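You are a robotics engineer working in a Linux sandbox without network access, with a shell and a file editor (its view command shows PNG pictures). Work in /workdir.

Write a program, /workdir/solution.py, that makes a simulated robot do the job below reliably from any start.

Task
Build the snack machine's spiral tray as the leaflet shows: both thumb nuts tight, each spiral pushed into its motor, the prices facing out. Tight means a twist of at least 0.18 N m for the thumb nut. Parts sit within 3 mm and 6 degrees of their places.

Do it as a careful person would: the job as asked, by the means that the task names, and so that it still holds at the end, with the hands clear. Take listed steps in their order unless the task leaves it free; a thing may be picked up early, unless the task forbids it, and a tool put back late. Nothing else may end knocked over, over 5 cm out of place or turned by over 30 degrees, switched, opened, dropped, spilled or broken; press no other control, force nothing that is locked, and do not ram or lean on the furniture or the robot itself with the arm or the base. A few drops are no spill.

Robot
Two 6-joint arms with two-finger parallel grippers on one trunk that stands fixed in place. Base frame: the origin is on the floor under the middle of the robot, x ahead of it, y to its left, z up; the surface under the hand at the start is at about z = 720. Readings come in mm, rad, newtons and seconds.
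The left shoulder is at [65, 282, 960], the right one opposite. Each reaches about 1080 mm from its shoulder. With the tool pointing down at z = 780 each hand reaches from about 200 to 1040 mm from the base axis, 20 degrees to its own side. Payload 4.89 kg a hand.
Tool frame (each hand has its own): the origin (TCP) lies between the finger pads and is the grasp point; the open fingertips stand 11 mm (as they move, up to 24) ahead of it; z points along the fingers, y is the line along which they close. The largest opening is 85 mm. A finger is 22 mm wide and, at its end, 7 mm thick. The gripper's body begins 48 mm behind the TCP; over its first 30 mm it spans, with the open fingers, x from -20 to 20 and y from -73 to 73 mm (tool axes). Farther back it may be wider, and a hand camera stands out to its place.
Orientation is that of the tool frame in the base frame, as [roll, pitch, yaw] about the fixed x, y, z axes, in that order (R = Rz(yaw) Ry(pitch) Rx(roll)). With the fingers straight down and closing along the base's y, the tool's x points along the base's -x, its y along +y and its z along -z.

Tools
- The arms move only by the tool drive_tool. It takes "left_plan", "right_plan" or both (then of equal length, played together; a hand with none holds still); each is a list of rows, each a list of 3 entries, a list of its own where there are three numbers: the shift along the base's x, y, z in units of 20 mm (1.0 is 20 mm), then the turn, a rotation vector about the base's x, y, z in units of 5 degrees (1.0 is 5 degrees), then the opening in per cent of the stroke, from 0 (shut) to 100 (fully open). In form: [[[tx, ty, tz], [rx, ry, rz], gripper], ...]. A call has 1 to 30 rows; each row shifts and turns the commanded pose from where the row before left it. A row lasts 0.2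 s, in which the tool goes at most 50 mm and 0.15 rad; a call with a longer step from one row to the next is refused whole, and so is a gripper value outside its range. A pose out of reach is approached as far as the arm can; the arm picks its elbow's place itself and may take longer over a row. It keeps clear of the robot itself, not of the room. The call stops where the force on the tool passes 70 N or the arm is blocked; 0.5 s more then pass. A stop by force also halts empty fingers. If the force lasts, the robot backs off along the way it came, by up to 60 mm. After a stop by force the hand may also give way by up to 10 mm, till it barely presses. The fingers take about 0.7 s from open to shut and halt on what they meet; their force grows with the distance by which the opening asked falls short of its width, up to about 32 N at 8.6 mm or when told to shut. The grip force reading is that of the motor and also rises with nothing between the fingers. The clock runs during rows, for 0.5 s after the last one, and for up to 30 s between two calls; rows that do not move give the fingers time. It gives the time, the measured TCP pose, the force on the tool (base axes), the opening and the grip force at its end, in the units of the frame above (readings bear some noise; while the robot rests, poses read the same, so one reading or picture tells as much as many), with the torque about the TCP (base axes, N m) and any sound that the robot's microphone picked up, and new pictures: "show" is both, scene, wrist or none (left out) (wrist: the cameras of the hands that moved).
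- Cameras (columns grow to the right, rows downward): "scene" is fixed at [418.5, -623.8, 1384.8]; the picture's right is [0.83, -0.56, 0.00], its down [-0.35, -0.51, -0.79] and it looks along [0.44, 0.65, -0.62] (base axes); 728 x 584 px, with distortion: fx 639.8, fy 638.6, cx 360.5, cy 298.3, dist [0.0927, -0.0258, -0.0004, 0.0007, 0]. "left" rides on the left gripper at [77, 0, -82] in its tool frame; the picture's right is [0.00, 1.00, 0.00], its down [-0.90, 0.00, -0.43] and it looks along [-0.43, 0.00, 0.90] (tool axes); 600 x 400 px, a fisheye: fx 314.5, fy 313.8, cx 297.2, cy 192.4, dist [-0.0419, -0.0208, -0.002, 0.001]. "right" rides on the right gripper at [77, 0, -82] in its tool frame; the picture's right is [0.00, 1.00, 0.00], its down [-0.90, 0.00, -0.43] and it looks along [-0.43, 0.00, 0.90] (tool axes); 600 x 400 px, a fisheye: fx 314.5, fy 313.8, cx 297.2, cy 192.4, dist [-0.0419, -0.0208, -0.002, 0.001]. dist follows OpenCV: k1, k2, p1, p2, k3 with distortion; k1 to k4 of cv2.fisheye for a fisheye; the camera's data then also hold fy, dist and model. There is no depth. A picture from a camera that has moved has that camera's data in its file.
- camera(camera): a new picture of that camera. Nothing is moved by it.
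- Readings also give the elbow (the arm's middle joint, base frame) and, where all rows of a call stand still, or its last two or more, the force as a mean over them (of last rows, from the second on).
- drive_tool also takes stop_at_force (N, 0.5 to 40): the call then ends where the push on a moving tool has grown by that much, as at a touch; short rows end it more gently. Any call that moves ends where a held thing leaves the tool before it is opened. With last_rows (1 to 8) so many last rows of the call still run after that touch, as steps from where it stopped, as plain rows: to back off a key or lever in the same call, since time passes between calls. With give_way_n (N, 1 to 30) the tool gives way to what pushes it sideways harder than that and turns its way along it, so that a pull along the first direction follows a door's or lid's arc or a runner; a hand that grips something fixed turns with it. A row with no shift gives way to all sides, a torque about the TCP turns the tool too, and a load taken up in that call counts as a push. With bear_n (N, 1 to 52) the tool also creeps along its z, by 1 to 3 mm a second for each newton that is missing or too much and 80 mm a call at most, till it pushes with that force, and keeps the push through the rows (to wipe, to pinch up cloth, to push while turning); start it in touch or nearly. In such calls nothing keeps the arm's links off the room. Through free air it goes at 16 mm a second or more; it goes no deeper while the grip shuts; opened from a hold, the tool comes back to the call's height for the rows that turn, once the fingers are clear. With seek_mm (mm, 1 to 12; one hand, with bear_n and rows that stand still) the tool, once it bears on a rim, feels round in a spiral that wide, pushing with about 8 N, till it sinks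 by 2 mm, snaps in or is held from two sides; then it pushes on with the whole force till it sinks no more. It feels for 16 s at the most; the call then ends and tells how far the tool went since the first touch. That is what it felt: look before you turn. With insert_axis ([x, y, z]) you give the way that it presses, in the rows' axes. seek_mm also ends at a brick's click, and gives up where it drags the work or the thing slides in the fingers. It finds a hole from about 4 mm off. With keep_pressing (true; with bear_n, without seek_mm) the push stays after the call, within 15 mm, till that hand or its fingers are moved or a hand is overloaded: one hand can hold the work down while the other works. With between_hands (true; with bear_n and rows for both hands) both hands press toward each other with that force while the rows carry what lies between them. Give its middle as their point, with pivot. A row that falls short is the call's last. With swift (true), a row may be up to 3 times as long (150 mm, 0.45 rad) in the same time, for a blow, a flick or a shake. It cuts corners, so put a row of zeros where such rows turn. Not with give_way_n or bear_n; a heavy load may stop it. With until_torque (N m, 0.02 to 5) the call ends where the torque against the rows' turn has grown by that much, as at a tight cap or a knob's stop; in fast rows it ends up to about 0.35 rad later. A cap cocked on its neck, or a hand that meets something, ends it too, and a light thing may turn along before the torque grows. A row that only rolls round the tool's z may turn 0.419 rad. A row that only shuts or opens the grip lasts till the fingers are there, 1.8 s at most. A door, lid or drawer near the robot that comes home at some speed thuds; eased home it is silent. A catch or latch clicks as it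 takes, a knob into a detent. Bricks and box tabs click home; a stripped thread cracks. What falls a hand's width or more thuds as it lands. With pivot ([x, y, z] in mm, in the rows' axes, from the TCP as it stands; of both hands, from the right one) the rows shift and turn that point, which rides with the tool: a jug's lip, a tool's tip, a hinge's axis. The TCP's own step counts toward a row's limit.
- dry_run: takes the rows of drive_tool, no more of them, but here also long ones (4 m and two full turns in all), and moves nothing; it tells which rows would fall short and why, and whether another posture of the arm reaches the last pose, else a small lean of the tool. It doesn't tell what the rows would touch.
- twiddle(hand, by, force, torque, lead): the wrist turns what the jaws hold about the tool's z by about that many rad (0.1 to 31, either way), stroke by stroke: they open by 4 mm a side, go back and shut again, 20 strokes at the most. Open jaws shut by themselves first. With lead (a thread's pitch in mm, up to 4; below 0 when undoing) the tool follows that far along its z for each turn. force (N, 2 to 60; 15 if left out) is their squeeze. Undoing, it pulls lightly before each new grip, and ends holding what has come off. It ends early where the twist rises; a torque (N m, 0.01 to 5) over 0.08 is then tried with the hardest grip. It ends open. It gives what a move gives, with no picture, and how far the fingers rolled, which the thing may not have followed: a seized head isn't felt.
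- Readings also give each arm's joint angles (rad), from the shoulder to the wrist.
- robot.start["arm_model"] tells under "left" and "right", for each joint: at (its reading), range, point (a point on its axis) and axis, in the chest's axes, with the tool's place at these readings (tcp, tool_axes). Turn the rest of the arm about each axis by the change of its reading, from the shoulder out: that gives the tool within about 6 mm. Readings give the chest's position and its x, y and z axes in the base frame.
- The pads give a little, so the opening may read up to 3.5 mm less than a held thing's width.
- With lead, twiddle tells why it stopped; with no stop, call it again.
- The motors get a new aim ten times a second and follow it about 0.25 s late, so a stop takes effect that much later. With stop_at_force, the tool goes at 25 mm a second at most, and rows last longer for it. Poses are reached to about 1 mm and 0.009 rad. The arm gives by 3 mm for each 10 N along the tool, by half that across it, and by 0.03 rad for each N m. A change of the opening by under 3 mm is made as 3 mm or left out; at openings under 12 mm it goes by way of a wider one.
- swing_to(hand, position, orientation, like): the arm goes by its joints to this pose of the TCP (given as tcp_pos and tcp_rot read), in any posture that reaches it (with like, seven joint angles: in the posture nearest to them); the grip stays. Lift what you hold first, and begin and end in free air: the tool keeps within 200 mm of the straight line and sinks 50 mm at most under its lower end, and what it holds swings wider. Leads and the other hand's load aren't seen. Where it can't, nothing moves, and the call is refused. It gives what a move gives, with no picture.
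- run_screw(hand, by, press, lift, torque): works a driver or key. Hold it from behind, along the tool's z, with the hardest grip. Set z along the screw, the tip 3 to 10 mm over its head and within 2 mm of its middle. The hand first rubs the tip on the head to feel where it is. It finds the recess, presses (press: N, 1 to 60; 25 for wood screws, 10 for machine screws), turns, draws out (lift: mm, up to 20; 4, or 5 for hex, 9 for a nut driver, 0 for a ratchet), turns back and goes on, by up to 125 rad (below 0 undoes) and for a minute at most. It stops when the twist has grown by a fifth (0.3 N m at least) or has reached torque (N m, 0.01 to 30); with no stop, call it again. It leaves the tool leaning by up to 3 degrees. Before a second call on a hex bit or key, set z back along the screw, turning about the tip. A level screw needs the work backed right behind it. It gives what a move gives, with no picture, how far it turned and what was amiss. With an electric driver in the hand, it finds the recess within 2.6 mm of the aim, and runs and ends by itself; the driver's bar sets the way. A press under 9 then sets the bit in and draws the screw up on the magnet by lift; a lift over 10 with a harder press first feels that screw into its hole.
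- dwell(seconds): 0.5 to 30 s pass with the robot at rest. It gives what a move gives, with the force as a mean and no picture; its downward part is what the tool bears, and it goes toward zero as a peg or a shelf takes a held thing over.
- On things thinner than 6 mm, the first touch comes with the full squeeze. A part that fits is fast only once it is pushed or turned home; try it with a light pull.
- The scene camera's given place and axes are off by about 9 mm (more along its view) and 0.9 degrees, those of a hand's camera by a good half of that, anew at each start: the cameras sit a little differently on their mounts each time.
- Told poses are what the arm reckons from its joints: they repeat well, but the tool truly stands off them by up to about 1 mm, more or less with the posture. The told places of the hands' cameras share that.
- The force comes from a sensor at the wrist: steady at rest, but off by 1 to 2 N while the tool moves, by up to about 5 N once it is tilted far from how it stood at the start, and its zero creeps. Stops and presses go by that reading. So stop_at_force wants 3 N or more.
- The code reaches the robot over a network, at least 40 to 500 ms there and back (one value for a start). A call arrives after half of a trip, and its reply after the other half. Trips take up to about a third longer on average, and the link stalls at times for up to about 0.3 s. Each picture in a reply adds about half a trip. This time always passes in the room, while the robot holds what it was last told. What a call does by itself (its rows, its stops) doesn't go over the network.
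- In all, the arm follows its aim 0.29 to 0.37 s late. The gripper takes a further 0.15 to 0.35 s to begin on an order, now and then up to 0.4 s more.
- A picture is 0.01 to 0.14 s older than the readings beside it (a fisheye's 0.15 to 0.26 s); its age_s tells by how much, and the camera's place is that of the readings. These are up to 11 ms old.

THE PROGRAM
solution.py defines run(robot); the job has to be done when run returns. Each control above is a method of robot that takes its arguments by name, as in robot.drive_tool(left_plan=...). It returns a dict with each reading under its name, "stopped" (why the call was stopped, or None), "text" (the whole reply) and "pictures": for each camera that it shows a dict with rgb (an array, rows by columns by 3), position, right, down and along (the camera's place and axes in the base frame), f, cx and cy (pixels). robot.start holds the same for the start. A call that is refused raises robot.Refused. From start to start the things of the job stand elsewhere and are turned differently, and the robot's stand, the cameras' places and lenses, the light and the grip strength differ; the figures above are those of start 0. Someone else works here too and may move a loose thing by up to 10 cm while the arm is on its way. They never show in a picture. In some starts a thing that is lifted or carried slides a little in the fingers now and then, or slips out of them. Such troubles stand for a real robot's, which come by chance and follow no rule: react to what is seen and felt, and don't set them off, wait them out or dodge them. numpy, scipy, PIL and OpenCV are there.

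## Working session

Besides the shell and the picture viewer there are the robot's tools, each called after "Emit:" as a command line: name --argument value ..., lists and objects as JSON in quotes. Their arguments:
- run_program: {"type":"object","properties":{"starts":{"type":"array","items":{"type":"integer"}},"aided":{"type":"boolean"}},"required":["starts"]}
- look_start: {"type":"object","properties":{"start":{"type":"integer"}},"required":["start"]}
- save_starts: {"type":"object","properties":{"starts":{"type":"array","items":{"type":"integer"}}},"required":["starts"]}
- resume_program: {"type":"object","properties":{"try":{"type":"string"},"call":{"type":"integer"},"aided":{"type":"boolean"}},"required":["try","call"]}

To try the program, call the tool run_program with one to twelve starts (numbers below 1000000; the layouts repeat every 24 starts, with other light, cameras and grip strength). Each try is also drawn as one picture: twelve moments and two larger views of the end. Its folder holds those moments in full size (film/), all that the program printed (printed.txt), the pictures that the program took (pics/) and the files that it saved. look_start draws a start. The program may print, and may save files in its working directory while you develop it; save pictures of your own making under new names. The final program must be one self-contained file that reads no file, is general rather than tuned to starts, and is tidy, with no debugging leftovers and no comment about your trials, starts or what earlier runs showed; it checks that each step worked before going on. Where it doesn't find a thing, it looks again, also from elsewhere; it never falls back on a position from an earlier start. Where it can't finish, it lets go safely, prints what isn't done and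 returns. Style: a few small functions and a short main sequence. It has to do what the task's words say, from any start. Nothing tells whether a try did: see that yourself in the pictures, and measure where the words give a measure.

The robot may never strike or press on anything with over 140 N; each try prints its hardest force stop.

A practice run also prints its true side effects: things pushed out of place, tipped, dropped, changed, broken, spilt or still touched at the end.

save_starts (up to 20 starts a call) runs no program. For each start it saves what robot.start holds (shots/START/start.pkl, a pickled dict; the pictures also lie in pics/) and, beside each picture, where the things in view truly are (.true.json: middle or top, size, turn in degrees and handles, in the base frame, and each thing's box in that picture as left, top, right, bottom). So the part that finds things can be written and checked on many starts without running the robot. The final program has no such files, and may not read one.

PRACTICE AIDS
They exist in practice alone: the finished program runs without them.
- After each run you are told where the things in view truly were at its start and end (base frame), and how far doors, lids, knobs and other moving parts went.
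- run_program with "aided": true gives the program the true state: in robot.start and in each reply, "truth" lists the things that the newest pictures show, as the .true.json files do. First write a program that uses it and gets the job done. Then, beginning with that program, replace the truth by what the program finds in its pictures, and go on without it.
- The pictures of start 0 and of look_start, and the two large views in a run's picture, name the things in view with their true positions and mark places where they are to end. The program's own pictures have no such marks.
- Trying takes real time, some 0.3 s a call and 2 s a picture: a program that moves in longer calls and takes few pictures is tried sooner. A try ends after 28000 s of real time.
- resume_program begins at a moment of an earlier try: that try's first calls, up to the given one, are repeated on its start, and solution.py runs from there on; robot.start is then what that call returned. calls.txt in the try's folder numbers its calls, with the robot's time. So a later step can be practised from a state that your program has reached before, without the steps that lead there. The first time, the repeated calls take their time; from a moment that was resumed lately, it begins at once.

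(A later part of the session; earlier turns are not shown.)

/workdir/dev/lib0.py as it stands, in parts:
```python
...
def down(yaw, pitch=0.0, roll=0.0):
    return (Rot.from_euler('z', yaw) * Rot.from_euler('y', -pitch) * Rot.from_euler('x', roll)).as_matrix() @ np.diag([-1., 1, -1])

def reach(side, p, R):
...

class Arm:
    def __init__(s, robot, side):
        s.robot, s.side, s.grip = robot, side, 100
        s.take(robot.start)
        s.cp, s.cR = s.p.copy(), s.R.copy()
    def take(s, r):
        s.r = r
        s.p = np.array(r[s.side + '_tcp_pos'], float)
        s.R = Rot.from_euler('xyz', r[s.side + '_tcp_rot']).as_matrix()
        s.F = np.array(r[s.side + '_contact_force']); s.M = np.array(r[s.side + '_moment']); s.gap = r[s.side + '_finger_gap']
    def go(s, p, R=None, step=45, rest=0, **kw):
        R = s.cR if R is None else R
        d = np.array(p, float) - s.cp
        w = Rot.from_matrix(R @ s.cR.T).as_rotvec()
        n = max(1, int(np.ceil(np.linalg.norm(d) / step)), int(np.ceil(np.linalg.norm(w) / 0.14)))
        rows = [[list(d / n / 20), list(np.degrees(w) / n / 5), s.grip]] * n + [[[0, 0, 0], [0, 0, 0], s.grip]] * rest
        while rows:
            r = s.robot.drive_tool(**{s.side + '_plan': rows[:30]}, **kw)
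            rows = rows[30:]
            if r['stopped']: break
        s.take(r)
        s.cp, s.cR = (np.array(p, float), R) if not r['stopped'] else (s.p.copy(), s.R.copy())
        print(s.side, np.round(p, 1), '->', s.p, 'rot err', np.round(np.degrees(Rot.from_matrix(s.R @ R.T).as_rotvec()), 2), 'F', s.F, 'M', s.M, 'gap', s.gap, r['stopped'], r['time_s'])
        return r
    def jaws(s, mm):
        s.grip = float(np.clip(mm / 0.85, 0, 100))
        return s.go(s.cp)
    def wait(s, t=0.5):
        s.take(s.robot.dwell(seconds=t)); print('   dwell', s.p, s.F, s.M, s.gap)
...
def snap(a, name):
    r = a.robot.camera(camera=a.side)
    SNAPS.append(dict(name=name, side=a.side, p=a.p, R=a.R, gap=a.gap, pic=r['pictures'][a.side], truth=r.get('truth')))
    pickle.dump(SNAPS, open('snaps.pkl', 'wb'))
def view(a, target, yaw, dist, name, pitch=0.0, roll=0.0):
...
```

```bash
cd /workdir; cat > dev/cam.py <<'E'
import numpy as np, cv2, pickle
from scipy.spatial.transform import Rotation as Rot
from scipy.optimize import least_squares
class View:
    def __init__(s, snap, corr=np.zeros(6)):
        p = snap['pic']; s.snap = snap
        s.rgb = p['rgb']; s.f = np.array([p['f'], p['fy']]); s.c = np.array([p['cx'], p['cy']]); s.k = np.array(p['dist'])
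        s.R0 = np.array([p['right'], p['down'], p['along']]).T; s.p0 = np.array(p['position'], float)
        u, _, vt = np.linalg.svd(s.R0); s.R0 = u @ vt
        s.set(corr)
    def set(s, corr):
        s.p = s.p0 + s.R0 @ corr[:3]; s.R = s.R0 @ Rot.from_rotvec(np.asarray(corr[3:6]) / 200).as_matrix()
    def proj(s, X):
        q = (np.asarray(X, float) - s.p) @ s.R
        r = np.hypot(q[..., 0], q[..., 1]) + 1e-9; t = np.arctan2(r, q[..., 2]); t2 = t * t
        d = t * (1 + t2 * (s.k[0] + t2 * (s.k[1] + t2 * (s.k[2] + t2 * s.k[3]))))
        return q[..., :2] * (d / r)[..., None] * s.f + s.c
    def ray(s, uv):
        m = (np.asarray(uv, float) - s.c) / s.f; d = np.linalg.norm(m, axis=-1) + 1e-9; t = d.copy()
        for _ in range(12):
            t2 = t * t; t = d / (1 + t2 * (s.k[0] + t2 * (s.k[1] + t2 * (s.k[2] + t2 * s.k[3]))))
        return np.concatenate([m * (np.sin(t) / d)[..., None], np.cos(t)[..., None]], -1) @ s.R.T
    def at(s, uv, z):
        r = s.ray(uv); return s.p + r * ((z - s.p[2]) / r[..., 2])[..., None]
    def ortho(s, o, ex, ey, w, h):
        X = np.array(o, float) + np.arange(w)[None, :, None] * np.array(ex, float) + np.arange(h)[:, None, None] * np.array(ey, float)
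        uv = s.proj(X).astype(np.float32)
        return cv2.remap(s.rgb, uv[..., 0], uv[..., 1], cv2.INTER_CUBIC)
E
cat > dev/ba.py <<'E'
import sys; sys.path.insert(0,'dev')
from cam import *
S=pickle.load(open('runs/004_start0/snaps.pkl','rb'))
V=[View(s) for s in S if s['side']=='left' and s['name'] in('tray','front','back','bar')]
# patch matching on the table / floor planes through orthophotos
sift=cv2.SIFT_create(contrastThreshold=0.01)
F=[]
for v in V:
    im=v.ortho([1050,450,723],[0,-.6,0],[-.6,0,0],1100,900)
    g=cv2.cvtColor(im,cv2.COLOR_RGB2GRAY)
    k,d=sift.detectAndCompute(g,cv2.erode((g>55).astype(np.uint8),np.ones((9,9))))
    P=np.array([[1050-.6*q.pt[1],450-.6*q.pt[0],723] for q in k]); F.append((P,d,v.proj(P)))
M=[]
for i in range(len(V)):
    for j in range(i):
        for a,b in cv2.BFMatcher().knnMatch(F[i][1],F[j][1],k=2):
            if a.distance<0.65*b.distance and np.linalg.norm(F[i][0][a.queryIdx]-F[j][0][a.trainIdx])<25: M.append((i,j,*F[i][2][a.queryIdx],*F[j][2][a.trainIdx]))
M=np.array(M); print(len(M))
I,J=M[:,0].astype(int),M[:,1].astype(int)
def res(c):
    ra=np.zeros((len(M),3)); rb=ra.copy(); pa=ra.copy(); pb=ra.copy()
    for i,v in enumerate(V):
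        v.set(c); ra[I==i]=v.ray(M[I==i,2:4]); rb[J==i]=v.ray(M[J==i,4:6]); pa[I==i]=v.p; pb[J==i]=v.p
    n=np.cross(ra,rb); n/=np.linalg.norm(n,axis=1)[:,None]
    return ((pa-pb)*n).sum(1)
r=least_squares(res,np.zeros(6),loss='cauchy',f_scale=0.4); print(r.x.round(2),np.median(abs(r.fun)),np.median(abs(res(np.zeros(6)))))
np.save('dev/corr0.npy',r.x)
E
python3 dev/ba.py; python3 - <<'E'
import sys; sys.path.insert(0,'/workdir/dev')
from cam import *
S=pickle.load(open('/workdir/runs/004_start0/snaps.pkl','rb'))
for i,s in enumerate(S):
    v=View(s); print(i,s['name'],s['side'],s['p'],((v.p0-s['p'])@s['R']).round(2), (s['R'].T@v.R0)[:,2].round(4)) if i%3==0 else print(i,s['name'],end='; ')
E
```

```text
6161
[ 4.49 -0.41  6.03  0.68 -1.06 -1.14] 0.22804974822296525 2.0161403000885656
0 tray left [792.4 135.7 931. ] [ 76.5    0.59 -81.2 ] [-4.301e-01 -2.000e-04  9.028e-01]
1 tray; 2 tray; 3 tray left [821.6 130.  893.9] [ 76.58  -0.41 -81.4 ] [-4.301e-01 -7.000e-04  9.028e-01]
4 tray; 5 tray; 6 tray left [804.5 146.7 912.7] [ 77.     0.71 -80.95] [-4.303e-01 -7.000e-04  9.027e-01]
7 tray; 8 tray; 9 tray left [729.8 135.1 892.9] [ 76.76   0.17 -80.87] [-0.43   -0.      0.9028]
10 tray; 11 tray; 12 front left [744.3  59.5 799.5] [ 76.54   0.39 -81.25] [-4.305e-01 -2.000e-04  9.026e-01]
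13 front; 14 front; 15 front left [720.5 159.4 799.7] [ 76.56  -0.21 -80.85] [-4.308e-01  5.000e-04  9.024e-01]
16 front; 17 front; 18 back left [905.6  94.8 828.8] [ 76.61   0.38 -81.04] [-4.298e-01 -5.000e-04  9.029e-01]
19 back; 20 bar; 21 bar left [609.4 171.7 837. ] [ 77.09   0.51 -81.26] [-4.305e-01 -6.000e-04  9.026e-01]
22 spiral; 23 spiral; 24 spiral left [624.2 455.5 809.9] [ 76.56  -0.38 -81.6 ] [-0.4298 -0.      0.9029]
25 spiral; 26 spiral; 27 tray right [692.9  36.6 931.1] [ 76.4    0.75 -82.4 ] [-4.310e-01 -8.000e-04  9.023e-01]
28 tray; 29 tray; 30 motor right [ 625.2 -219.6  810.5] [ 76.01   0.27 -81.95] [-4.303e-01 -4.000e-04  9.027e-01]
31 motor; 32 motor; 33 motor right [ 596.8 -222.1  824.4] [ 77.31  -0.55 -81.8 ] [-4.301e-01 -4.000e-04  9.028e-01]
34 nut; 35 nut; 36 tags right [608.4 -65.2 820.2] [ 76.42  -0.51 -82.01] [-0.4302 -0.0011  0.9027]
37 tags; 38 div; 39 div right [460.6 -42.9 839.4] [ 7.74e+01  2.00e-02 -8.24e+01] [-0.4305  0.0013  0.9026]
```

```bash
cd /workdir; cat > dev/o1.py <<'E'
import sys; sys.path.insert(0,'dev')
from cam import *
S=pickle.load(open('runs/004_start0/snaps.pkl','rb')); c=np.load('dev/corr0.npy')
V=[View(s,c) for s in S]
a=np.radians(1.0); ex=np.array([np.cos(a),np.sin(a),0]); ey=np.array([-np.sin(a),np.cos(a),0]); O=np.array([815,136,720.])
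def patch(v,x0,x1,y0,y1,z,k):
    return v.ortho(O+ex*x1+ey*y1+[0,0,z],-ey/k,-ex/k,int((y1-y0)*k),int((x1-x0)*k))
def sweep(name,box,ids,zs):
    out=[]
    for z in zs:
        G=[cv2.cvtColor(patch(V[i],*box,z,3),cv2.COLOR_RGB2GRAY).astype(np.float32) for i in ids]
        G=[cv2.GaussianBlur(g,(0,0),1.5)-cv2.GaussianBlur(g,(0,0),8) for g in G]; G=[g/g.std() for g in G]
        out.append(np.mean(G,0).var())
    o=np.array(out); pk=[(float(zs[i]),round(float(o[i]),2)) for i in range(1,len(o)-1) if o[i]>o[i-1] and o[i]>o[i+1]]; print(name,pk)
if __name__=='__main__':
    ids=list(range(12)); zs=np.arange(0,40,.5)
    sweep('label',(-92,-75,15,60),ids,zs); sweep('slot',(-118,-98,5,70),ids,zs); sweep('pocket',(72,116,-66,-10),ids,zs); sweep('clip',(35,62,-10,10),ids,zs); sweep('wall',(-40,40,148,160),ids,zs);sweep('stud',(88,102,68,84),ids,np.arange(40,100,.5))
    im=np.median([patch(V[i],-125,125,-165,165,18,5).astype(float) for i in ids],0)
    im=np.clip(im*1.5,0,255).astype(np.uint8)
    for y in range(-160,161,20): cv2.putText(im,str(y),(int((165-y)*5)-10,12),0,.4,(255,0,0)); cv2.line(im,(int((165-y)*5),14),(int((165-y)*5),30),(255,0,0))
    for x in range(-120,121,10): cv2.putText(im,str(x),(0,int((125-x)*5)+4),0,.4,(255,0,0)); cv2.line(im,(30,int((125-x)*5)),(44,int((125-x)*5)),(255,0,0))
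    cv2.imwrite('pics/a.png',im[:,:,::-1])
E
python3 dev/o1.py
```

```text
label [(6.0, 0.93), (21.5, 0.12), (27.0, 0.13), (33.0, 0.12), (38.5, 0.1)]
slot [(16.0, 0.9), (30.0, 0.09), (36.5, 0.12)]
pocket [(0.5, 0.13), (19.0, 0.81), (35.0, 0.13)]
clip [(7.0, 0.25), (23.0, 0.82)]
wall []
stud [(41.0, 0.19), (61.5, 0.4), (69.5, 0.22), (76.0, 0.17), (82.5, 0.19), (93.0, 0.09), (95.0, 0.09), (98.0, 0.09)]/workdir/dev/o1.py:12: RuntimeWarning: invalid value encountered in divide
  G=[cv2.GaussianBlur(g,(0,0),1.5)-cv2.GaussianBlur(g,(0,0),8) for g in G]; G=[g/g.std() for g in G]
```

View /workdir/pics/a.png

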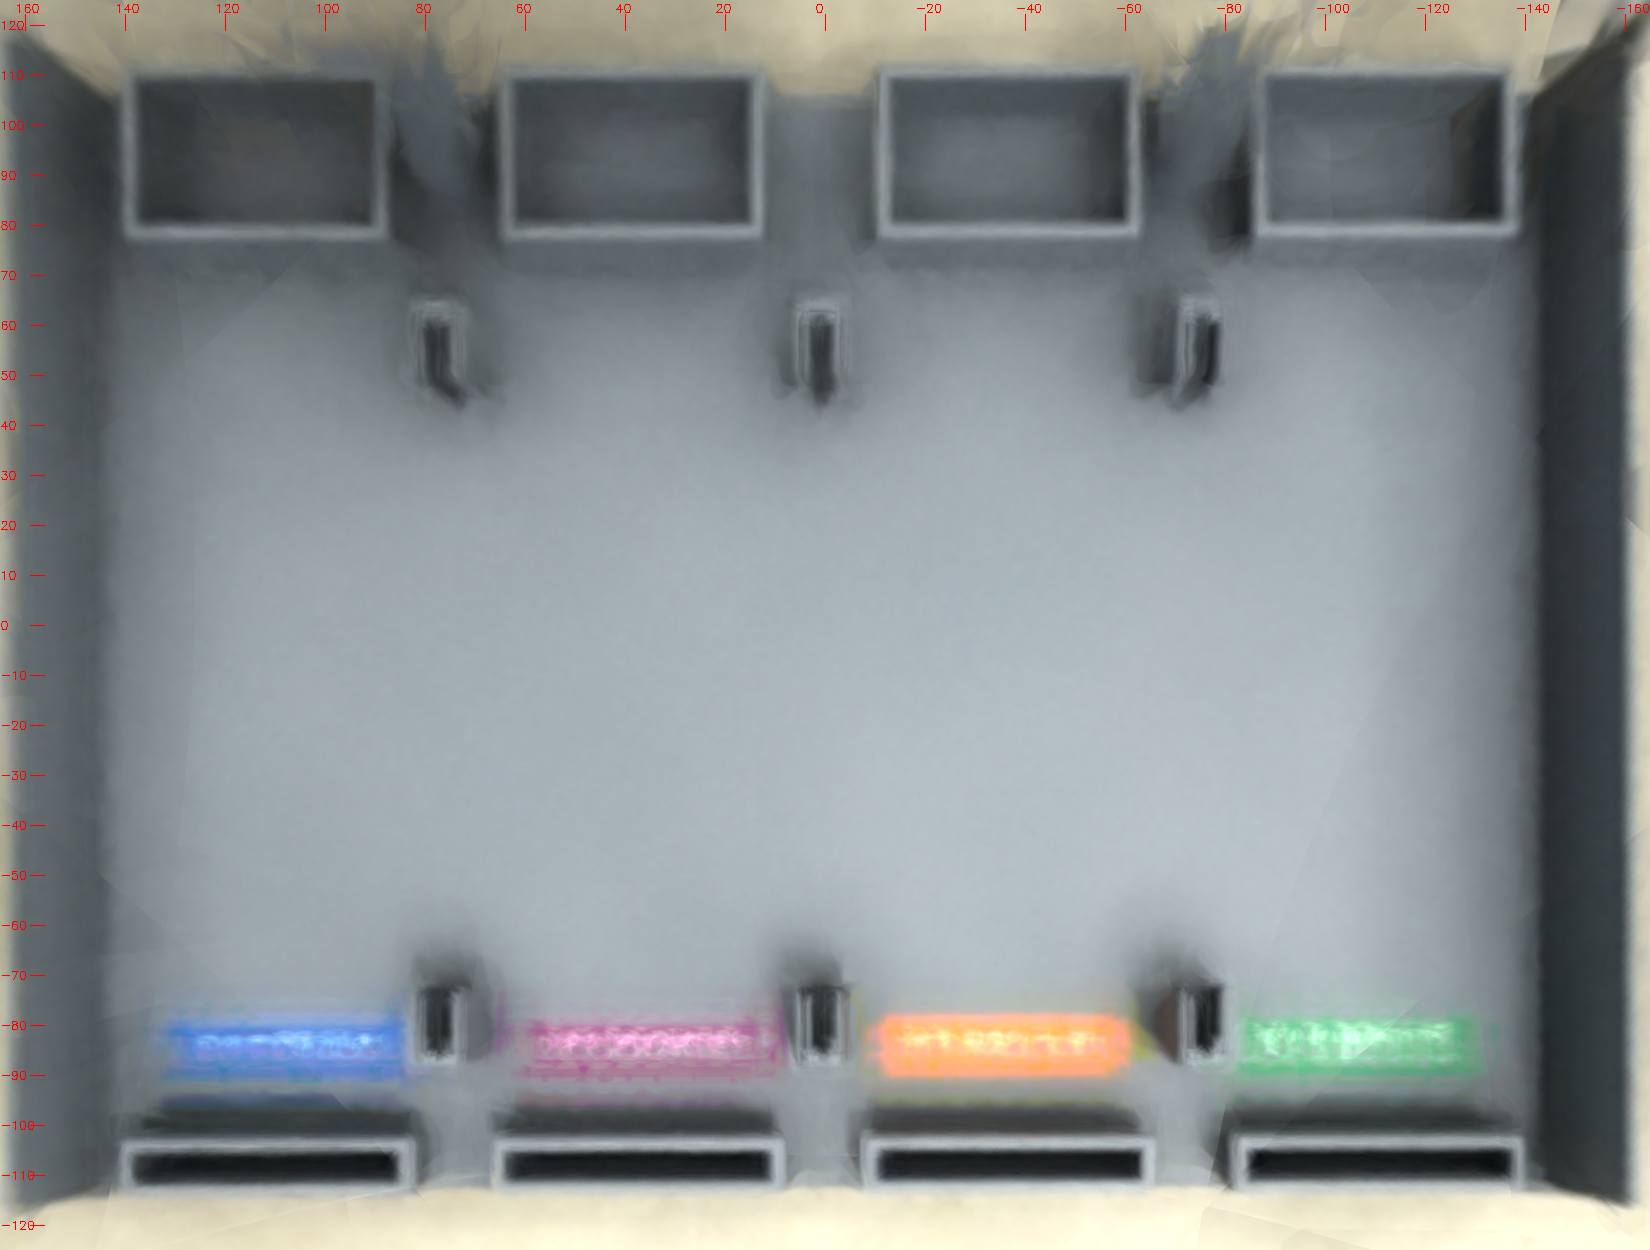

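```bash
cd /workdir; cat > dev/geo.py <<'E'
import sys; sys.path.insert(0,'dev')
from cam import *
from scipy.ndimage import map_coordinates
S=pickle.load(open('runs/004_start0/snaps.pkl','rb')); c=np.load('dev/corr0.npy')
def seg(a,b,n):
    a,b=np.array(a,float),np.array(b,float); t=(np.arange(n)+1)/(n+1)
    return np.hstack([a+t[:,None]*(b-a),np.tile((b-a)/np.linalg.norm(b-a),(n,1))])
def rect(x,y,z,w,h,n=(5,8),sg=1):
    P=[(x-w/2,y-h/2,z),(x+w/2,y-h/2,z),(x+w/2,y+h/2,z),(x-w/2,y+h/2,z)]
    if sg<0: P=[P[0],P[3],P[2],P[1]]; n=n[::-1]
    return np.vstack([seg(P[i],P[(i+1)%4],n[i%2]) for i in range(4)])
def place(E,x,y,z,yaw):
    R=Rot.from_euler('z',yaw).as_matrix(); return np.hstack([E[:,:3]@R.T+[x,y,z],E[:,3:]@R.T])
def fitp(V,model,P0,free,signed=True,rs=(5,3,2,2),corr=None,chan=None):
    P=dict(P0); cc=np.array(corr) if corr is not None else None
    for r in rs:
        E=model(P); obs=[]
        for v in V:
            uv=v.proj(E[:,:3]); t=v.proj(E[:,:3]+E[:,3:])-uv; t/=np.linalg.norm(t,axis=1)[:,None]; n=np.c_[t[:,1],-t[:,0]]
            s=np.arange(-r,r+.01,.25); g=cv2.GaussianBlur(v.rgb.astype(np.float32).mean(2) if chan is None else chan(v.rgb.astype(np.float32)),(0,0),.5)
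            f=lambda o:map_coordinates(g,(uv[:,None]+(s+o)[None,:,None]*n[:,None])[...,::-1].transpose(2,0,1),order=3)
            d=f(.5)-f(-.5); d=d if signed else abs(d); k=d.argmax(1); ok=(k>0)&(k<len(s)-1)&(d.max(1)>3)&(uv[:,0]>60)&(uv[:,0]<540)&(uv[:,1]>5)&((uv[:,1]<240)|((abs(uv[:,0]-297)<90)&(uv[:,1]<390)))
            obs.append((ok,uv+s[k][:,None]*n,n))
        def res(x):
            Q=dict(P); Q.update(zip(free,x)); E=model(Q)
            if cc is not None:
                for v in V: v.set(x[len(free):])
            return np.concatenate([((v.proj(E[ok,:3])-q[ok])*n[ok]).sum(1) for v,(ok,q,n) in zip(V,obs)])
        o=least_squares(res,[P[k] for k in free]+([] if cc is None else list(cc)),loss='cauchy',f_scale=.5); res(o.x)
        P.update(zip(free,o.x)); cc=o.x[len(free):] if cc is not None else None
    print({k:round(float(P[k]),2) for k in free},None if cc is None else cc.round(2),len(o.fun),np.median(abs(o.fun)).round(2))
    return P,cc
def tray(P):
    E=[]
    for i in range(4):
        y=(i-1.5)*P['pitch']
        E+=[rect(P['px'],y,P['pz'],P['pw'],P['ph']),rect(P['px'],y,P['pz'],P['piw'],P['pih'],sg=-1),rect(P['sx'],y,P['sz'],P['sw'],P['sh'],(2,10)),rect(P['sx'],y,P['sz'],P['siw'],P['sih'],(1,10),sg=-1)]
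    for i in range(3):
        y=(i-1)*P['pitch']
        for x in (P['c1'],P['c2']):
            E+=[seg((x-5,y-P['co']/2,P['cz']),(x+5,y-P['co']/2,P['cz']),3),seg((x+5,y+P['co']/2,P['cz']),(x-5,y+P['co']/2,P['cz']),3),seg((x+4,y-P['ci']/2,P['cz']),(x-4,y-P['ci']/2,P['cz']),3),seg((x-4,y+P['ci']/2,P['cz']),(x+4,y+P['ci']/2,P['cz']),3)]
        E+=[seg((P['e1'],y-3,P['cz']),(P['e1'],y+3,P['cz']),2),seg((P['e2'],y+3,P['cz']),(P['e2'],y-3,P['cz']),2),seg((P['i1'],y+2,P['cz']),(P['i1'],y-2,P['cz']),2),seg((P['i2'],y-2,P['cz']),(P['i2'],y+2,P['cz']),2)]
    return place(np.vstack(E),P['x'],P['y'],720,np.radians(P['yaw']))
if __name__=='__main__':
    V=[View(s,c) for s in S[:20]]
    P=dict(x=815,y=137,yaw=1,pitch=75.5,px=95,pz=19,pw=34,ph=53,piw=29.5,pih=48,sx=-107.5,sz=16,sw=11,sh=58,siw=6.5,sih=53.5,c1=56,c2=-80,co=10,ci=5.5,cz=23,e1=64,e2=-88,i1=62,i2=-86)
    P,_=fitp(V,tray,P,['x','y','yaw','pitch','pz','sz','sx','cz'])
    P,cc=fitp(V,tray,P,[k for k in P if k not in('px','c1','c2')],corr=c,rs=(2,2,2))
    np.save('dev/corr1.npy',cc)
    import o1
    o1.V=[View(s,cc) for s in S]; o1.O=np.array([P['x'],P['y'],720]); a=np.radians(P['yaw']); o1.ex=np.array([np.cos(a),np.sin(a),0]); o1.ey=np.array([-np.sin(a),np.cos(a),0])
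    for v in V:
        print(np.round([fitp([v],tray,P,['x','y','yaw'],rs=(2,2))[0][k] for k in('x','y','yaw')],2)) if 0 else fitp([v],tray,P,['x','y','yaw'],rs=(2,2))
E
python3 dev/geo.py
```

```text
{'x': 814.4, 'y': 136.76, 'yaw': 1.16, 'pitch': 75.07, 'pz': 18.82, 'sz': 16.11, 'sx': -107.89, 'cz': 22.82} None 6009 0.25
{'x': 814.39, 'y': 136.72, 'yaw': 1.18, 'pitch': 75.01, 'pz': 19.05, 'pw': 34.62, 'ph': 52.61, 'piw': 29.32, 'pih': 47.23, 'sx': -107.87, 'sz': 16.12, 'sw': 11.11, 'sh': 58.28, 'siw': 6.35, 'sih': 53.38, 'co': 10.22, 'ci': 5.1, 'cz': 23.07, 'e1': 63.12, 'e2': -86.98, 'i1': 60.59, 'i2': -84.49} [ 4.19 -0.48  6.    0.59 -0.82 -1.1 ] 6090 0.25
{'x': 814.4, 'y': 136.8, 'yaw': 1.19} None 394 0.24
{'x': 814.58, 'y': 136.73, 'yaw': 1.18} None 373 0.01
{'x': 814.37, 'y': 136.67, 'yaw': 1.15} None 345 0.24
{'x': 814.35, 'y': 136.82, 'yaw': 1.2} None 375 0.24
{'x': 814.4, 'y': 136.66, 'yaw': 1.19} None 343 0.24
{'x': 814.25, 'y': 136.62, 'yaw': 1.16} None 269 0.25
{'x': 814.32, 'y': 136.85, 'yaw': 1.18} None 370 0.24
{'x': 814.36, 'y': 136.65, 'yaw': 1.19} None 347 0.24
{'x': 814.62, 'y': 136.9, 'yaw': 1.15} None 380 0.25
{'x': 814.36, 'y': 136.64, 'yaw': 1.17} None 444 0.25
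{'x': 814.59, 'y': 136.77, 'yaw': 1.19} None 373 0.24
{'x': 814.22, 'y': 136.63, 'yaw': 1.16} None 380 0.24
{'x': 814.49, 'y': 136.7, 'yaw': 1.16} None 279 0.25
{'x': 814.27, 'y': 136.74, 'yaw': 1.18} None 187 0.23
{'x': 814.54, 'y': 136.69, 'yaw': 1.16} None 319 0.24
{'x': 814.22, 'y': 136.8, 'yaw': 1.19} None 149 0.25
{'x': 814.24, 'y': 136.75, 'yaw': 1.14} None 264 0.25
{'x': 814.53, 'y': 137.08, 'yaw': 1.28} None 95 0.25
{'x': 814.32, 'y': 136.61, 'yaw': 1.17} None 222 0.25
{'x': 814.39, 'y': 136.72, 'yaw': 1.17} None 186 0.25
```

```bash
cd /workdir
python3 - <<'E'
s=open('/workdir/dev/lib0.py').read()
s=s.replace('''class Arm:''','''def orient(side, p, z, q):
    s = 1 if side == 'left' else -1
    z = z / np.linalg.norm(z)
    W = np.array(p, float) - 242 * z - [60, 420 * s, 960]
    h = np.arctan2(W[1], W[0]) + s * np.arcsin(134 / np.hypot(W[0], W[1]))
    a = np.cross(z, [-np.sin(h), np.cos(h), 0]); a /= np.linalg.norm(a)
    x = -Rot.from_rotvec(-z * q).apply(a)
    return np.array([x, np.cross(z, x), z]).T

class Arm:''')
s=s.replace('''        w = Rot.from_matrix(R @ s.cR.T).as_rotvec()
        n = max(1, int(np.ceil(np.linalg.norm(d) / step)), int(np.ceil(np.linalg.norm(w) / 0.14)))
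        rows = [[list(d / n / 20), list(np.degrees(w) / n / 5), s.grip]] * n + [[[0, 0, 0], [0, 0, 0], s.grip]] * rest
''','''        q0, q1 = reach(s.side, s.cp, s.cR)[1], reach(s.side, p, R)[1]
        w = np.linalg.norm(Rot.from_matrix(R @ s.cR.T).as_rotvec())
        if abs(q1 - q0) > 1: w = abs(q1 - q0) + 0.8
        n = max(1, int(np.ceil(np.linalg.norm(d) / step)), int(np.ceil(w / 0.13)))
        Rs = [orient(s.side, s.cp + d * t, s.cR[:, 2] * (1 - t) + R[:, 2] * t, q0 + (q1 - q0) * t) for t in np.linspace(0, 1, n + 1)]
        rows = [[list(d / n / 20), list(Rot.from_matrix(b @ a.T).as_rotvec(degrees=True) / 5), s.grip] for a, b in zip(Rs, Rs[1:])] + [[[0, 0, 0], [0, 0, 0], s.grip]] * rest
''')
s=s.replace("r['stopped'], r['time_s'])\n        return r","r['stopped'], r['time_s'], extra(r))\n        return r")
s+='''
def extra(r):
    return [l for l in r['text'].split('\\n') if not l.startswith(('left_', 'right_', 'chest', 'time_s'))]
def tr(x, y, yaw):
    R = Rot.from_euler('z', yaw, degrees=True).as_matrix()
    return lambda a, b, c: np.array([x, y, 720.]) + R @ [a, b, c]
'''
open('/workdir/dev/lib0.py','w').write(s)
E
cat dev/lib0.py > solution.py; cat >> solution.py <<'E'

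def run(robot):
    L, R = Arm(robot, 'left'), Arm(robot, 'right')
    T = tr(814.39, 136.72, 1.18); a = np.radians(1.18)
    L.go([500, 500, 1000], down(0))
    for yaw, d in [(0, 300), (1.57, 260), (-1.57, 260), (3, 260)]:
        view(R, T(-100, -100, 10), yaw, d, 'tray')
    view(R, T(-100, -100, 10), 0, 260, 'tray', pitch=0.4); view(R, T(-100, -100, 10), 0, 260, 'tray', roll=0.4)
    view(R, [600, -231, 750], 0.4, 150, 'motor'); view(R, [600, -231, 750], 2.0, 150, 'motor'); view(R, [600, -231, 750], -2.7, 170, 'motor')
    view(R, [880, -304, 750], 0.9, 160, 'motor', pitch=0.4); view(R, [880, -304, 750], 0.9, 160, 'motor')
    view(R, [745, -280, 730], 0, 180, 'nut'); view(R, [745, -280, 730], -1.5, 180, 'nut'); view(R, [745, -280, 730], 1.5, 200, 'nut', pitch=0.4)
    view(R, [865, -150, 750], 0, 160, 'tags'); view(R, [865, -150, 750], 1.5, 180, 'tags'); view(R, [865, -150, 750], 3.0, 180, 'tags')
    view(R, [744, -149, 760], 0.26, 170, 'div'); view(R, [744, -149, 760], 1.8, 170, 'div')
    R.go([500, -400, 1000], down(0))
    L.grip = 0
    L.go([640, 0, 800], down(0)); L.go([640, 0, 760]); L.go([640, 0, 730], step=2, stop_at_force=4); L.wait(); L.go(L.cp + [0, 0, 30]); L.go([640, 0, 850])
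    L.go(T(0, 0, 130)); L.go(T(0, 0, 40)); L.go(T(0, 0, 10), step=2, stop_at_force=4); L.wait(); L.go(L.cp + [0, 0, 40])
    L.grip = 40
    L.go(T(-80, 0, 70), down(a)); L.go(T(-80, 0, 31)); L.jaws(0); L.wait(); snap(L, 'hold')
    L.go(T(-90, 0, 31), step=2); L.wait(); L.go(T(-100, 10, 31), step=2); L.wait()
    L.go(T(-100, 10, 34), step=1); L.wait(); L.go(T(-100, 10, 37), step=1); L.wait(); L.go(T(-100, 10, 31), step=2)
    L.go(T(-140, 20, 31), step=5); L.wait()
    L.jaws(40); L.go(L.cp + [0, 0, 150]); snap(L, 'after')
E
```

```text
(no output)
```

Emit:
run_program --starts '[0]'

```text
start 0: the program ran to its end; ended at 202 s after 101 calls; force stops 0; side effects: none; picture: runs/005_start0/film.png
truly, at the start (base frame, mm): spiral tray middle [815.0, 136.0, 763.0], turned -89.0 degrees; spiral motor middle [745.0, -340.0, 748.0], turned 26.0 degrees; spiral motor middle [600.0, -231.0, 748.0], turned 113.0 degrees; spiral motor middle [880.0, -304.0, 748.0], turned -36.0 degrees; spiral motor middle [999.0, -281.0, 748.0], turned -140.0 degrees; clamp bar middle [604.0, 184.0, 726.0], turned -72.0 degrees; wire spiral middle [627.0, 492.0, 750.0], turned 173.0 degrees; wire spiral middle [706.0, 483.0, 750.0], turned 173.0 degrees; wire spiral middle [786.0, 474.0, 750.0], turned 173.0 degrees; wire spiral middle [865.0, 465.0, 750.0], turned 173.0 degrees; lane divider middle [710.0, -158.0, 754.0], turned 15.0 degrees; lane divider middle [744.0, -149.0, 754.0], turned 15.0 degrees; lane divider middle [778.0, -141.0, 754.0], turned 15.0 degrees; blue price tag middle [843.0, -103.0, 744.0], turned -86.0 degrees; purple price tag middle [889.0, -191.0, 744.0], turned -86.0 degrees; orange price tag middle [849.0, -193.0, 744.0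], turned -86.0 degrees
truly, at the end (base frame, mm): spiral tray middle [768.0, 152.0, 763.0], turned -90.0 degrees; spiral motor middle [745.0, -340.0, 748.0], turned 26.0 degrees; spiral motor middle [600.0, -231.0, 748.0], turned 113.0 degrees; spiral motor middle [880.0, -304.0, 748.0], turned -36.0 degrees; spiral motor middle [999.0, -281.0, 748.0], turned -140.0 degrees; clamp bar middle [601.0, 184.0, 726.0], turned -74.0 degrees; wire spiral middle [627.0, 492.0, 750.0], turned 173.0 degrees; wire spiral middle [706.0, 483.0, 750.0], turned 173.0 degrees; wire spiral middle [786.0, 474.0, 750.0], turned 173.0 degrees; wire spiral middle [865.0, 465.0, 750.0], turned 173.0 degrees; lane divider middle [710.0, -158.0, 754.0], turned 15.0 degrees; lane divider middle [744.0, -149.0, 754.0], turned 15.0 degrees; lane divider middle [778.0, -141.0, 754.0], turned 15.0 degrees; blue price tag middle [843.0, -103.0, 744.0], turned -86.0 degrees; purple price tag middle [889.0, -191.0, 744.0], turned -86.0 degrees; orange price tag middle [849.0, -193.0, 744.0], turned -86.0 degrees
z of: [3.142, -2.793]"]
left [734.4 135.1 751. ] -> [734.4 135.  750.6] rot err [-0.09 -0.23 -0.  ] F [-0.7 -0.1  0.6] M [ 0.01 -0.11  0.02] gap 33.9 None 177.4 ["left joints allow a turn about the tool's z of: [3.142, -2.793]"]
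left [734.4 135.1 751. ] -> [734.2 134.8 751.1] rot err [-0.09 -0.29 -0.  ] F [-0.2 -1.3  0.8] M [ 0.01  0.   -0.02] gap 10.8 None 179.1 ["left joints allow a turn about the tool's z of: [3.142, -2.793]"]
   dwell [734.2 134.8 751.1] [-0.1 -1.1  0.6] [-0.04 -0.14 -0.02] 10.8
left [724.4 134.9 751. ] -> [728.4 135.6 751. ] rot err [-0.07 -0.98 -0.12] F [11.2 -0.2  0.1] M [ 0.05 -0.26 -0.07] gap 10.8 None 182.4 ["left joints allow a turn about the tool's z of: [3.142, -2.793]"]
   dwell [728.4 135.6 751. ] [10.8 -0.2  0.4] [ 0.07 -0.21 -0.08] 10.8
left [714.2 144.7 751. ] -> [716.6 142.6 751.3] rot err [-0.31 -0.81 -0.8 ] F [ 9.1 -5.8  0. ] M [-0.12 -0.35 -0.45] gap 10.8 None 186.1 ["left joints allow a turn about the tool's z of: [3.142, -2.793]"]
   dwell [716.6 142.6 751.3] [ 8.8 -5.6  0. ] [-0.14 -0.36 -0.44] 10.8
left [714.2 144.7 754. ] -> [715.7 143.1 751.5] rot err [-0.2  -0.63 -0.8 ] F [ 7.1 -4.1 -3.3] M [-0.1  -0.31 -0.46] gap 10.8 None 188.8 ["left joints allow a turn about the tool's z of: [3.142, -2.793]"]
   dwell [715.7 143.1 751.5] [ 6.6 -4.  -1.3] [ 0.02 -0.04 -0.48] 10.8
left [714.2 144.7 757. ] -> [714.4 144.  751.7] rot err [-0.2  -0.4  -0.86] F [ 5.9 -2.4 -7.6] M [-0.13 -0.11 -0.5 ] gap 10.8 None 191.5 ["left joints allow a turn about the tool's z of: [3.142, -2.793]"]
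   dwell [714.4 144.  751.7] [ 5.5 -2.6 -7.7] [-0.1  -0.14 -0.49] 10.8
left [714.2 144.7 751. ] -> [714.4 144.  751.7] rot err [-0.2  -0.52 -0.86] F [ 2.  -1.3  1.7] M [-0.1  -0.1  -0.52] gap 10.8 None 194.2 ["left joints allow a turn about the tool's z of: [3.142, -2.793]"]
left [674.  153.8 751. ] -> [677.  152.9 751.1] rot err [-0.19 -0.92 -0.4 ] F [10.6 -3.9 -0.2] M [ 0.06 -0.35 -0.26] gap 10.8 None 196.8 ["left joints allow a turn about the tool's z of: [3.142, -2.793]"]
   dwell [676.7 153.  751.1] [11.1 -3.8  0. ] [ 0.04 -0.29 -0.26] 10.8
left [674.  153.8 751. ] -> [676.8 153.  751. ] rot err [-0.19 -1.03 -0.57] F [ 0.1 -0.4 -0.2] M [ 0.06 -0.05  0.  ] gap 40.2 None 200.1 ["left joints allow a turn about the tool's z of: [3.142, -2.793]"]
left [674.  153.8 901. ] -> [673.4 153.8 900.8] rot err [-0.02 -0.12  0.23] F [-0.4 -0.3  0. ] M [ 0.02 -0.06 -0.01] gap 40.9 None 201.8 ["left joints allow a turn about the tool's z of: [3.142, -2.793]"]
```

```bash
cd /workdir; grep -E "skip" runs/005_start0/printed.txt; tail -29 runs/005_start0/printed.txt | head -13 | sed 's/"left joints allow.*//' | cut -c1-300; python3 - <<'E'
import sys; sys.path.insert(0,'/workdir/dev')
from cam import *
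S=pickle.load(open('/workdir/runs/005_start0/snaps.pkl','rb')); S4=pickle.load(open('/workdir/runs/004_start0/snaps.pkl','rb'))
print([(i,s['name']) for i,s in enumerate(S)])
def crop(s,X,r=75,k=3):
    v=View(s); u=v.proj(X); return cv2.resize(cv2.getRectSubPix(v.rgb,(2*r,2*r),tuple(u)),None,fx=k,fy=k,interpolation=cv2.INTER_CUBIC)[::-1,::-1,::-1]
g=lambda n:[s for s in S if s['name']==n]
a=[crop(s,[600,-231,750]) for s in g('motor')[:2]]+[crop(g('motor')[3],[880,-304,750]),crop(g('nut')[2],[745,-270,730])]
b=[crop(S4[i],[620,425,750]) for i in (23,24,25)]+[crop(S4[19],[908,214,780])]
cv2.imwrite('pics/a.png',np.vstack([np.hstack(a),np.hstack(b)]))
E
```

```text
right [ 500 -400 1000] -> [ 499.6 -398.6 1001.6] rot err [-0.09  0.06  0.02] F [ 0.4  0.4 -0.2] M [-0.07  0.1  -0.01] gap 85.0 None 156.3 ["right joints allow a turn about the tool's z of: [3.316, -2.793]"]
left [640   0 800] -> [640.3  -1.1 799.8] rot err [ 0.38 -0.   -0.09] F [-0.6 -0.3 -0.1] M [ 0.02 -0.09  0.01] gap 0.0 None 159.8 [
left [640   0 760] -> [ 6.405e+02 -3.000e-01  7.601e+02] rot err [ 0.21 -0.11  0.03] F [-0.5 -0.1  0.3] M [ 0.01 -0.09  0.02] gap 0.0 None 160.9 [
left [640   0 730] -> [ 6.400e+02 -7.000e-01  7.438e+02] rot err [0.21 0.   0.03] F [-0.4 -0.2  1.2] M [ 0.02 -0.07  0.02] gap 0.0 stopped in row 11 (left hand): the force on the tool changed by as much as was asked; the commanded pose now lies on the row's line, as far along as the tool got 163.7 [
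   dwell [ 6.400e+02 -7.000e-01  7.438e+02] [-0.2  0.   0. ] [ 0.   -0.03  0.02] 0.0
left [ 6.400e+02 -7.000e-01  7.738e+02] -> [ 6.399e+02 -7.000e-01  7.732e+02] rot err [-0.   -0.11 -0.13] F [-0.7  0.1 -0.3] M [-0.02 -0.11 -0.01] gap 0.0 None 166.0 [
left [640   0 850] -> [6.407e+02 1.000e-01 8.497e+02] rot err [ 0.   -0.11  0.  ] F [-0.4 -0.5 -0.2] M [ 0.07 -0.05 -0.02] gap 0.0 None 167.3 [
left [814.4 136.7 850. ] -> [814.5 136.5 849.8] rot err [-0.11  0.34 -0.12] F [-0.5 -0.2 -0.1] M [ 0.01 -0.1   0.  ] gap 0.0 None 169.2 [
left [814.4 136.7 760. ] -> [814.5 136.5 760. ] rot err [-0.11  0.23 -0.12] F [-0.5  0.1  0. ] M [-0.02 -0.07  0.01] gap 0.0 None 170.4 [
left [814.4 136.7 730. ] -> [814.9 136.4 749.6] rot err [-0.11  0.11 -0.13] F [-0.4  0.2  1.5] M [-0.04 -0.08  0.02] gap 0.0 stopped in row 8 (left hand): the force on the tool changed by as much as was asked; the commanded pose now lies on the row's line, as far along as the tool got 172.7 [
   dwell [814.9 136.3 749.7] [-0.7  0.3  0.3] [-0.06 -0.13  0.03] 0.0
left [814.9 136.4 789.6] -> [814.8 136.3 789.4] rot err [0. 0. 0.] F [-0.8  0.  -0.3] M [-0.02 -0.13 -0.01] gap 0.0 None 175.0 [
left [734.4 135.1 790. ] -> [734.4 135.2 789.9] rot err [-0.08 -0.4  -0.  ] F [-0.1 -0.2  0.1] M [ 0.03 -0.01  0.  ] gap 33.9 None 176.3 [
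[(0, 'tray'), (1, 'tray'), (2, 'tray'), (3, 'tray'), (4, 'tray'), (5, 'tray'), (6, 'motor'), (7, 'motor'), (8, 'motor'), (9, 'motor'), (10, 'motor'), (11, 'nut'), (12, 'nut'), (13, 'nut'), (14, 'tags'), (15, 'tags'), (16, 'tags'), (17, 'div'), (18, 'div'), (19, 'hold'), (20, 'after')]
```

View /workdir/pics/a.png

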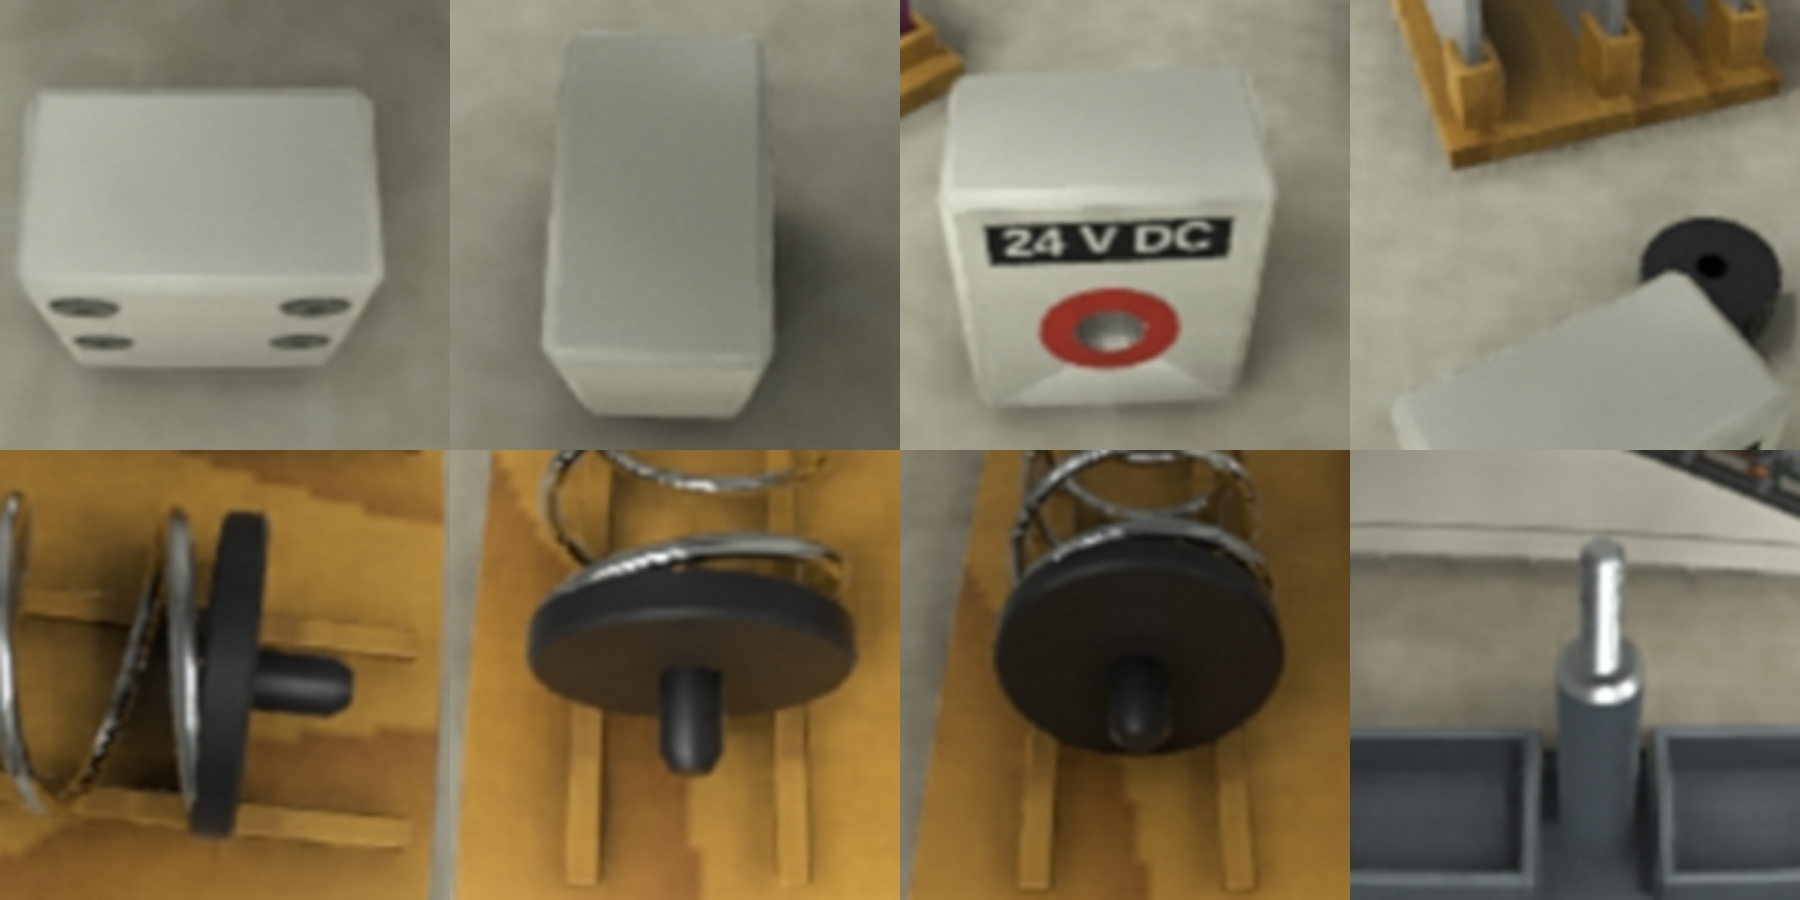

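```bash
cd /workdir
cat > dev/geo2.py <<'E'
import sys; sys.path.insert(0,'dev')
from geo import *
S5=pickle.load(open('runs/005_start0/snaps.pkl','rb')); cl=np.load('dev/corr1.npy')
P={'x': 814.39, 'y': 136.72, 'yaw': 1.18, 'pitch': 75.0, 'px':95,'c1':56,'c2':-80,'pz': 19.05, 'pw': 34.62, 'ph': 52.61, 'piw': 29.32, 'pih': 47.23, 'sx': -107.87, 'sz': 16.12, 'sw': 11.11, 'sh': 58.28, 'siw': 6.35, 'sih': 53.38, 'co': 10.22, 'ci': 5.1, 'cz': 23.07, 'e1': 63.12, 'e2': -86.98, 'i1': 60.59, 'i2': -84.49}
VR=[View(s) for s in S5[:6]]
Q,cr=fitp(VR,tray,P,['x','y','yaw'],corr=np.zeros(6),rs=(9,7,5,3,2,2))
np.save('dev/corr2.npy',cr)
VR=[View(s,cr) for s in S5[:19]]; VL=[View(s,cl) for s in S[:27]]
def circ(c,r,ax='z',a0=0,a1=360,n=24):
    t=np.radians(np.linspace(a0,a1,n,endpoint=False)); C,Sn,Z=np.cos(t),np.sin(t),0*t
    return np.c_[c[0]+r*C,c[1]+r*Sn,c[2]+Z,-Sn,C,Z] if ax=='z' else np.c_[c[0]+Z,c[1]+r*C,c[2]+r*Sn,Z,-Sn,C]
tp=lambda E:place(E,P['x'],P['y'],720,np.radians(P['yaw']))
print('labels'); fitp(VL[:17],lambda p:tp(np.vstack([rect(p['x'],(i-1.5)*75,p['z'],p['w'],p['h']) for i in (1,)])),dict(x=-88,z=6,w=13,h=56),list('xzwh'),chan=lambda a:a[...,0]-a[...,2])
print('wall outer top'); fitp(VL[:12],lambda p:tp(np.vstack([seg((-110,-p['y'],p['z']),(110,-p['y'],p['z']),20),seg((110,p['y'],p['z']),(-110,p['y'],p['z']),20)])),dict(y=156,z=26),list('yz'),signed=False)
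print('wall inner top'); fitp(VL[:12],lambda p:tp(np.vstack([seg((-110,p['y'],p['z']),(110,p['y'],p['z']),20),seg((110,-p['y'],p['z']),(-110,-p['y'],p['z']),20)])),dict(y=153,z=26),list('yz'),rs=(2,2))
print('bar'); B,_=fitp(VL[20:22]+VL[:3],lambda p:place(np.vstack([rect(0,0,p['z'],p['w'],p['h'],(4,30)),circ((0,p['a'],p['z']),p['r'])*[1,1,1,-1,-1,-1],circ((0,-p['a'],p['z']),p['r'])*[1,1,1,-1,-1,-1]]),p['x'],p['y'],720,np.radians(p['t'])),dict(x=604,y=184,t=18,z=12,w=30,h=270,a=75,r=3.5),list('xytzwhar'),signed=False,rs=(3,2,2))
red=lambda a:a[...,0]-a[...,1]
print('ring'); M,_=fitp(VR[9:11],lambda p:place(np.vstack([circ((-14,0,p['z']),p['r'],'x')*[1,1,1,-1,-1,-1],circ((-14,0,p['z']),p['q'],'x')]),p['x'],p['y'],720,np.radians(54)),dict(x=880,y=-304,z=26,r=11,q=5.5),list('xyzrq'),signed=False,chan=red,rs=(4,3,2,2))
print('hub'); H,_=fitp(VL[24:26],lambda p:place(np.vstack([circ((0,0,p['z']),p['r'],'x',170,370)]),p['x'],p['y'],720,np.radians(-97)),dict(x=619,y=425,z=30,r=25),list('xyzr'),signed=False,rs=(6,3,2,2))
def draw(v,E,X,r=80,k=3):
    u=v.proj(X); im=cv2.resize(cv2.getRectSubPix(v.rgb,(2*r,2*r),tuple(u)),None,fx=k,fy=k,interpolation=cv2.INTER_CUBIC)
    for q in (v.proj(E[:,:3])-u)*k+r*k-.5: cv2.circle(im,tuple(np.round(q*16).astype(int)),16,(255,0,255),-1,cv2.LINE_AA,4)
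    return im[::-1,::-1,::-1]
if __name__=='__main__':
    sp=place(np.vstack([circ((0,0,H['z']),25,'x'),circ((-6,0,H['z']),25,'x'),circ((0,0,H['z']),4.5,'x'),circ((15,0,H['z']),3,'x',n=10),circ((-152,0,H['z']),25,'x')]),H['x'],H['y'],720,np.radians(-97))
    st=tp(np.vstack([circ((95,75,z),r,n=14) for z,r in((6,7),(60,7),(62,7),(86,3))]+[circ((95,-75,z),r,n=14) for z,r in((6,7),(60,7),(62,7),(86,3))]+[seg((-116,-156,26),(115,-156,26),60),seg((-116,156,26),(115,156,26),60),seg((-116,-156,6),(-116,156,6),60),seg((115,-156,6),(115,156,6),60)]))
    a=[draw(VL[i],sp,[620,430,750]) for i in (23,24,25)]+[draw(VL[26],sp,[636,560,750])]
    b=[draw(VL[19],st,[908,214,770]),draw(VL[3],st,[908,260,760]),draw(VL[16],st,[700,270,730]),draw(VL[17],st,[700,270,730])]
    cv2.imwrite('pics/a.png',np.vstack([np.hstack(a),np.hstack(b)]))
    for i in (11,12):
        v=VR[i]; g=cv2.cvtColor(v.ortho([800,-220,734],[0,-.25,0],[-.25,0,0],400,400),cv2.COLOR_RGB2GRAY); n,l,s,c=cv2.connectedComponentsWithStats((g<55).astype(np.uint8)); print(s[1:][s[1:,4]>2000]/4)
E
python3 dev/geo2.py
```

```text
{'x': 814.24, 'y': 137.78, 'yaw': 1.3} [-0.96  3.16  9.81  0.44 -2.52 -0.39] 1727 0.25
labels
{'x': -84.69, 'z': 5.86, 'w': 12.06, 'h': 55.94} None 429 0.25
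wall outer top
{'y': 153.15, 'z': 27.22} None 331 0.25
wall inner top
{'y': 153.17, 'z': 27.19} None 331 0.24
bar
{'x': 604.21, 'y': 183.86, 't': 17.72, 'z': 11.19, 'w': 30.11, 'h': 270.09, 'a': 74.96, 'r': 3.6} None 344 0.23
ring
{'x': 880.29, 'y': -303.03, 'z': 25.76, 'r': 10.78, 'q': 5.42} None 91 0.24
hub
{'x': 618.72, 'y': 424.46, 'z': 30.99, 'r': 24.06} None 47 0.24
[[  50.5    12.     27.75   31.25 2707.75]]
[[  48.25   11.5    30.25   29.   2706.25]]
```

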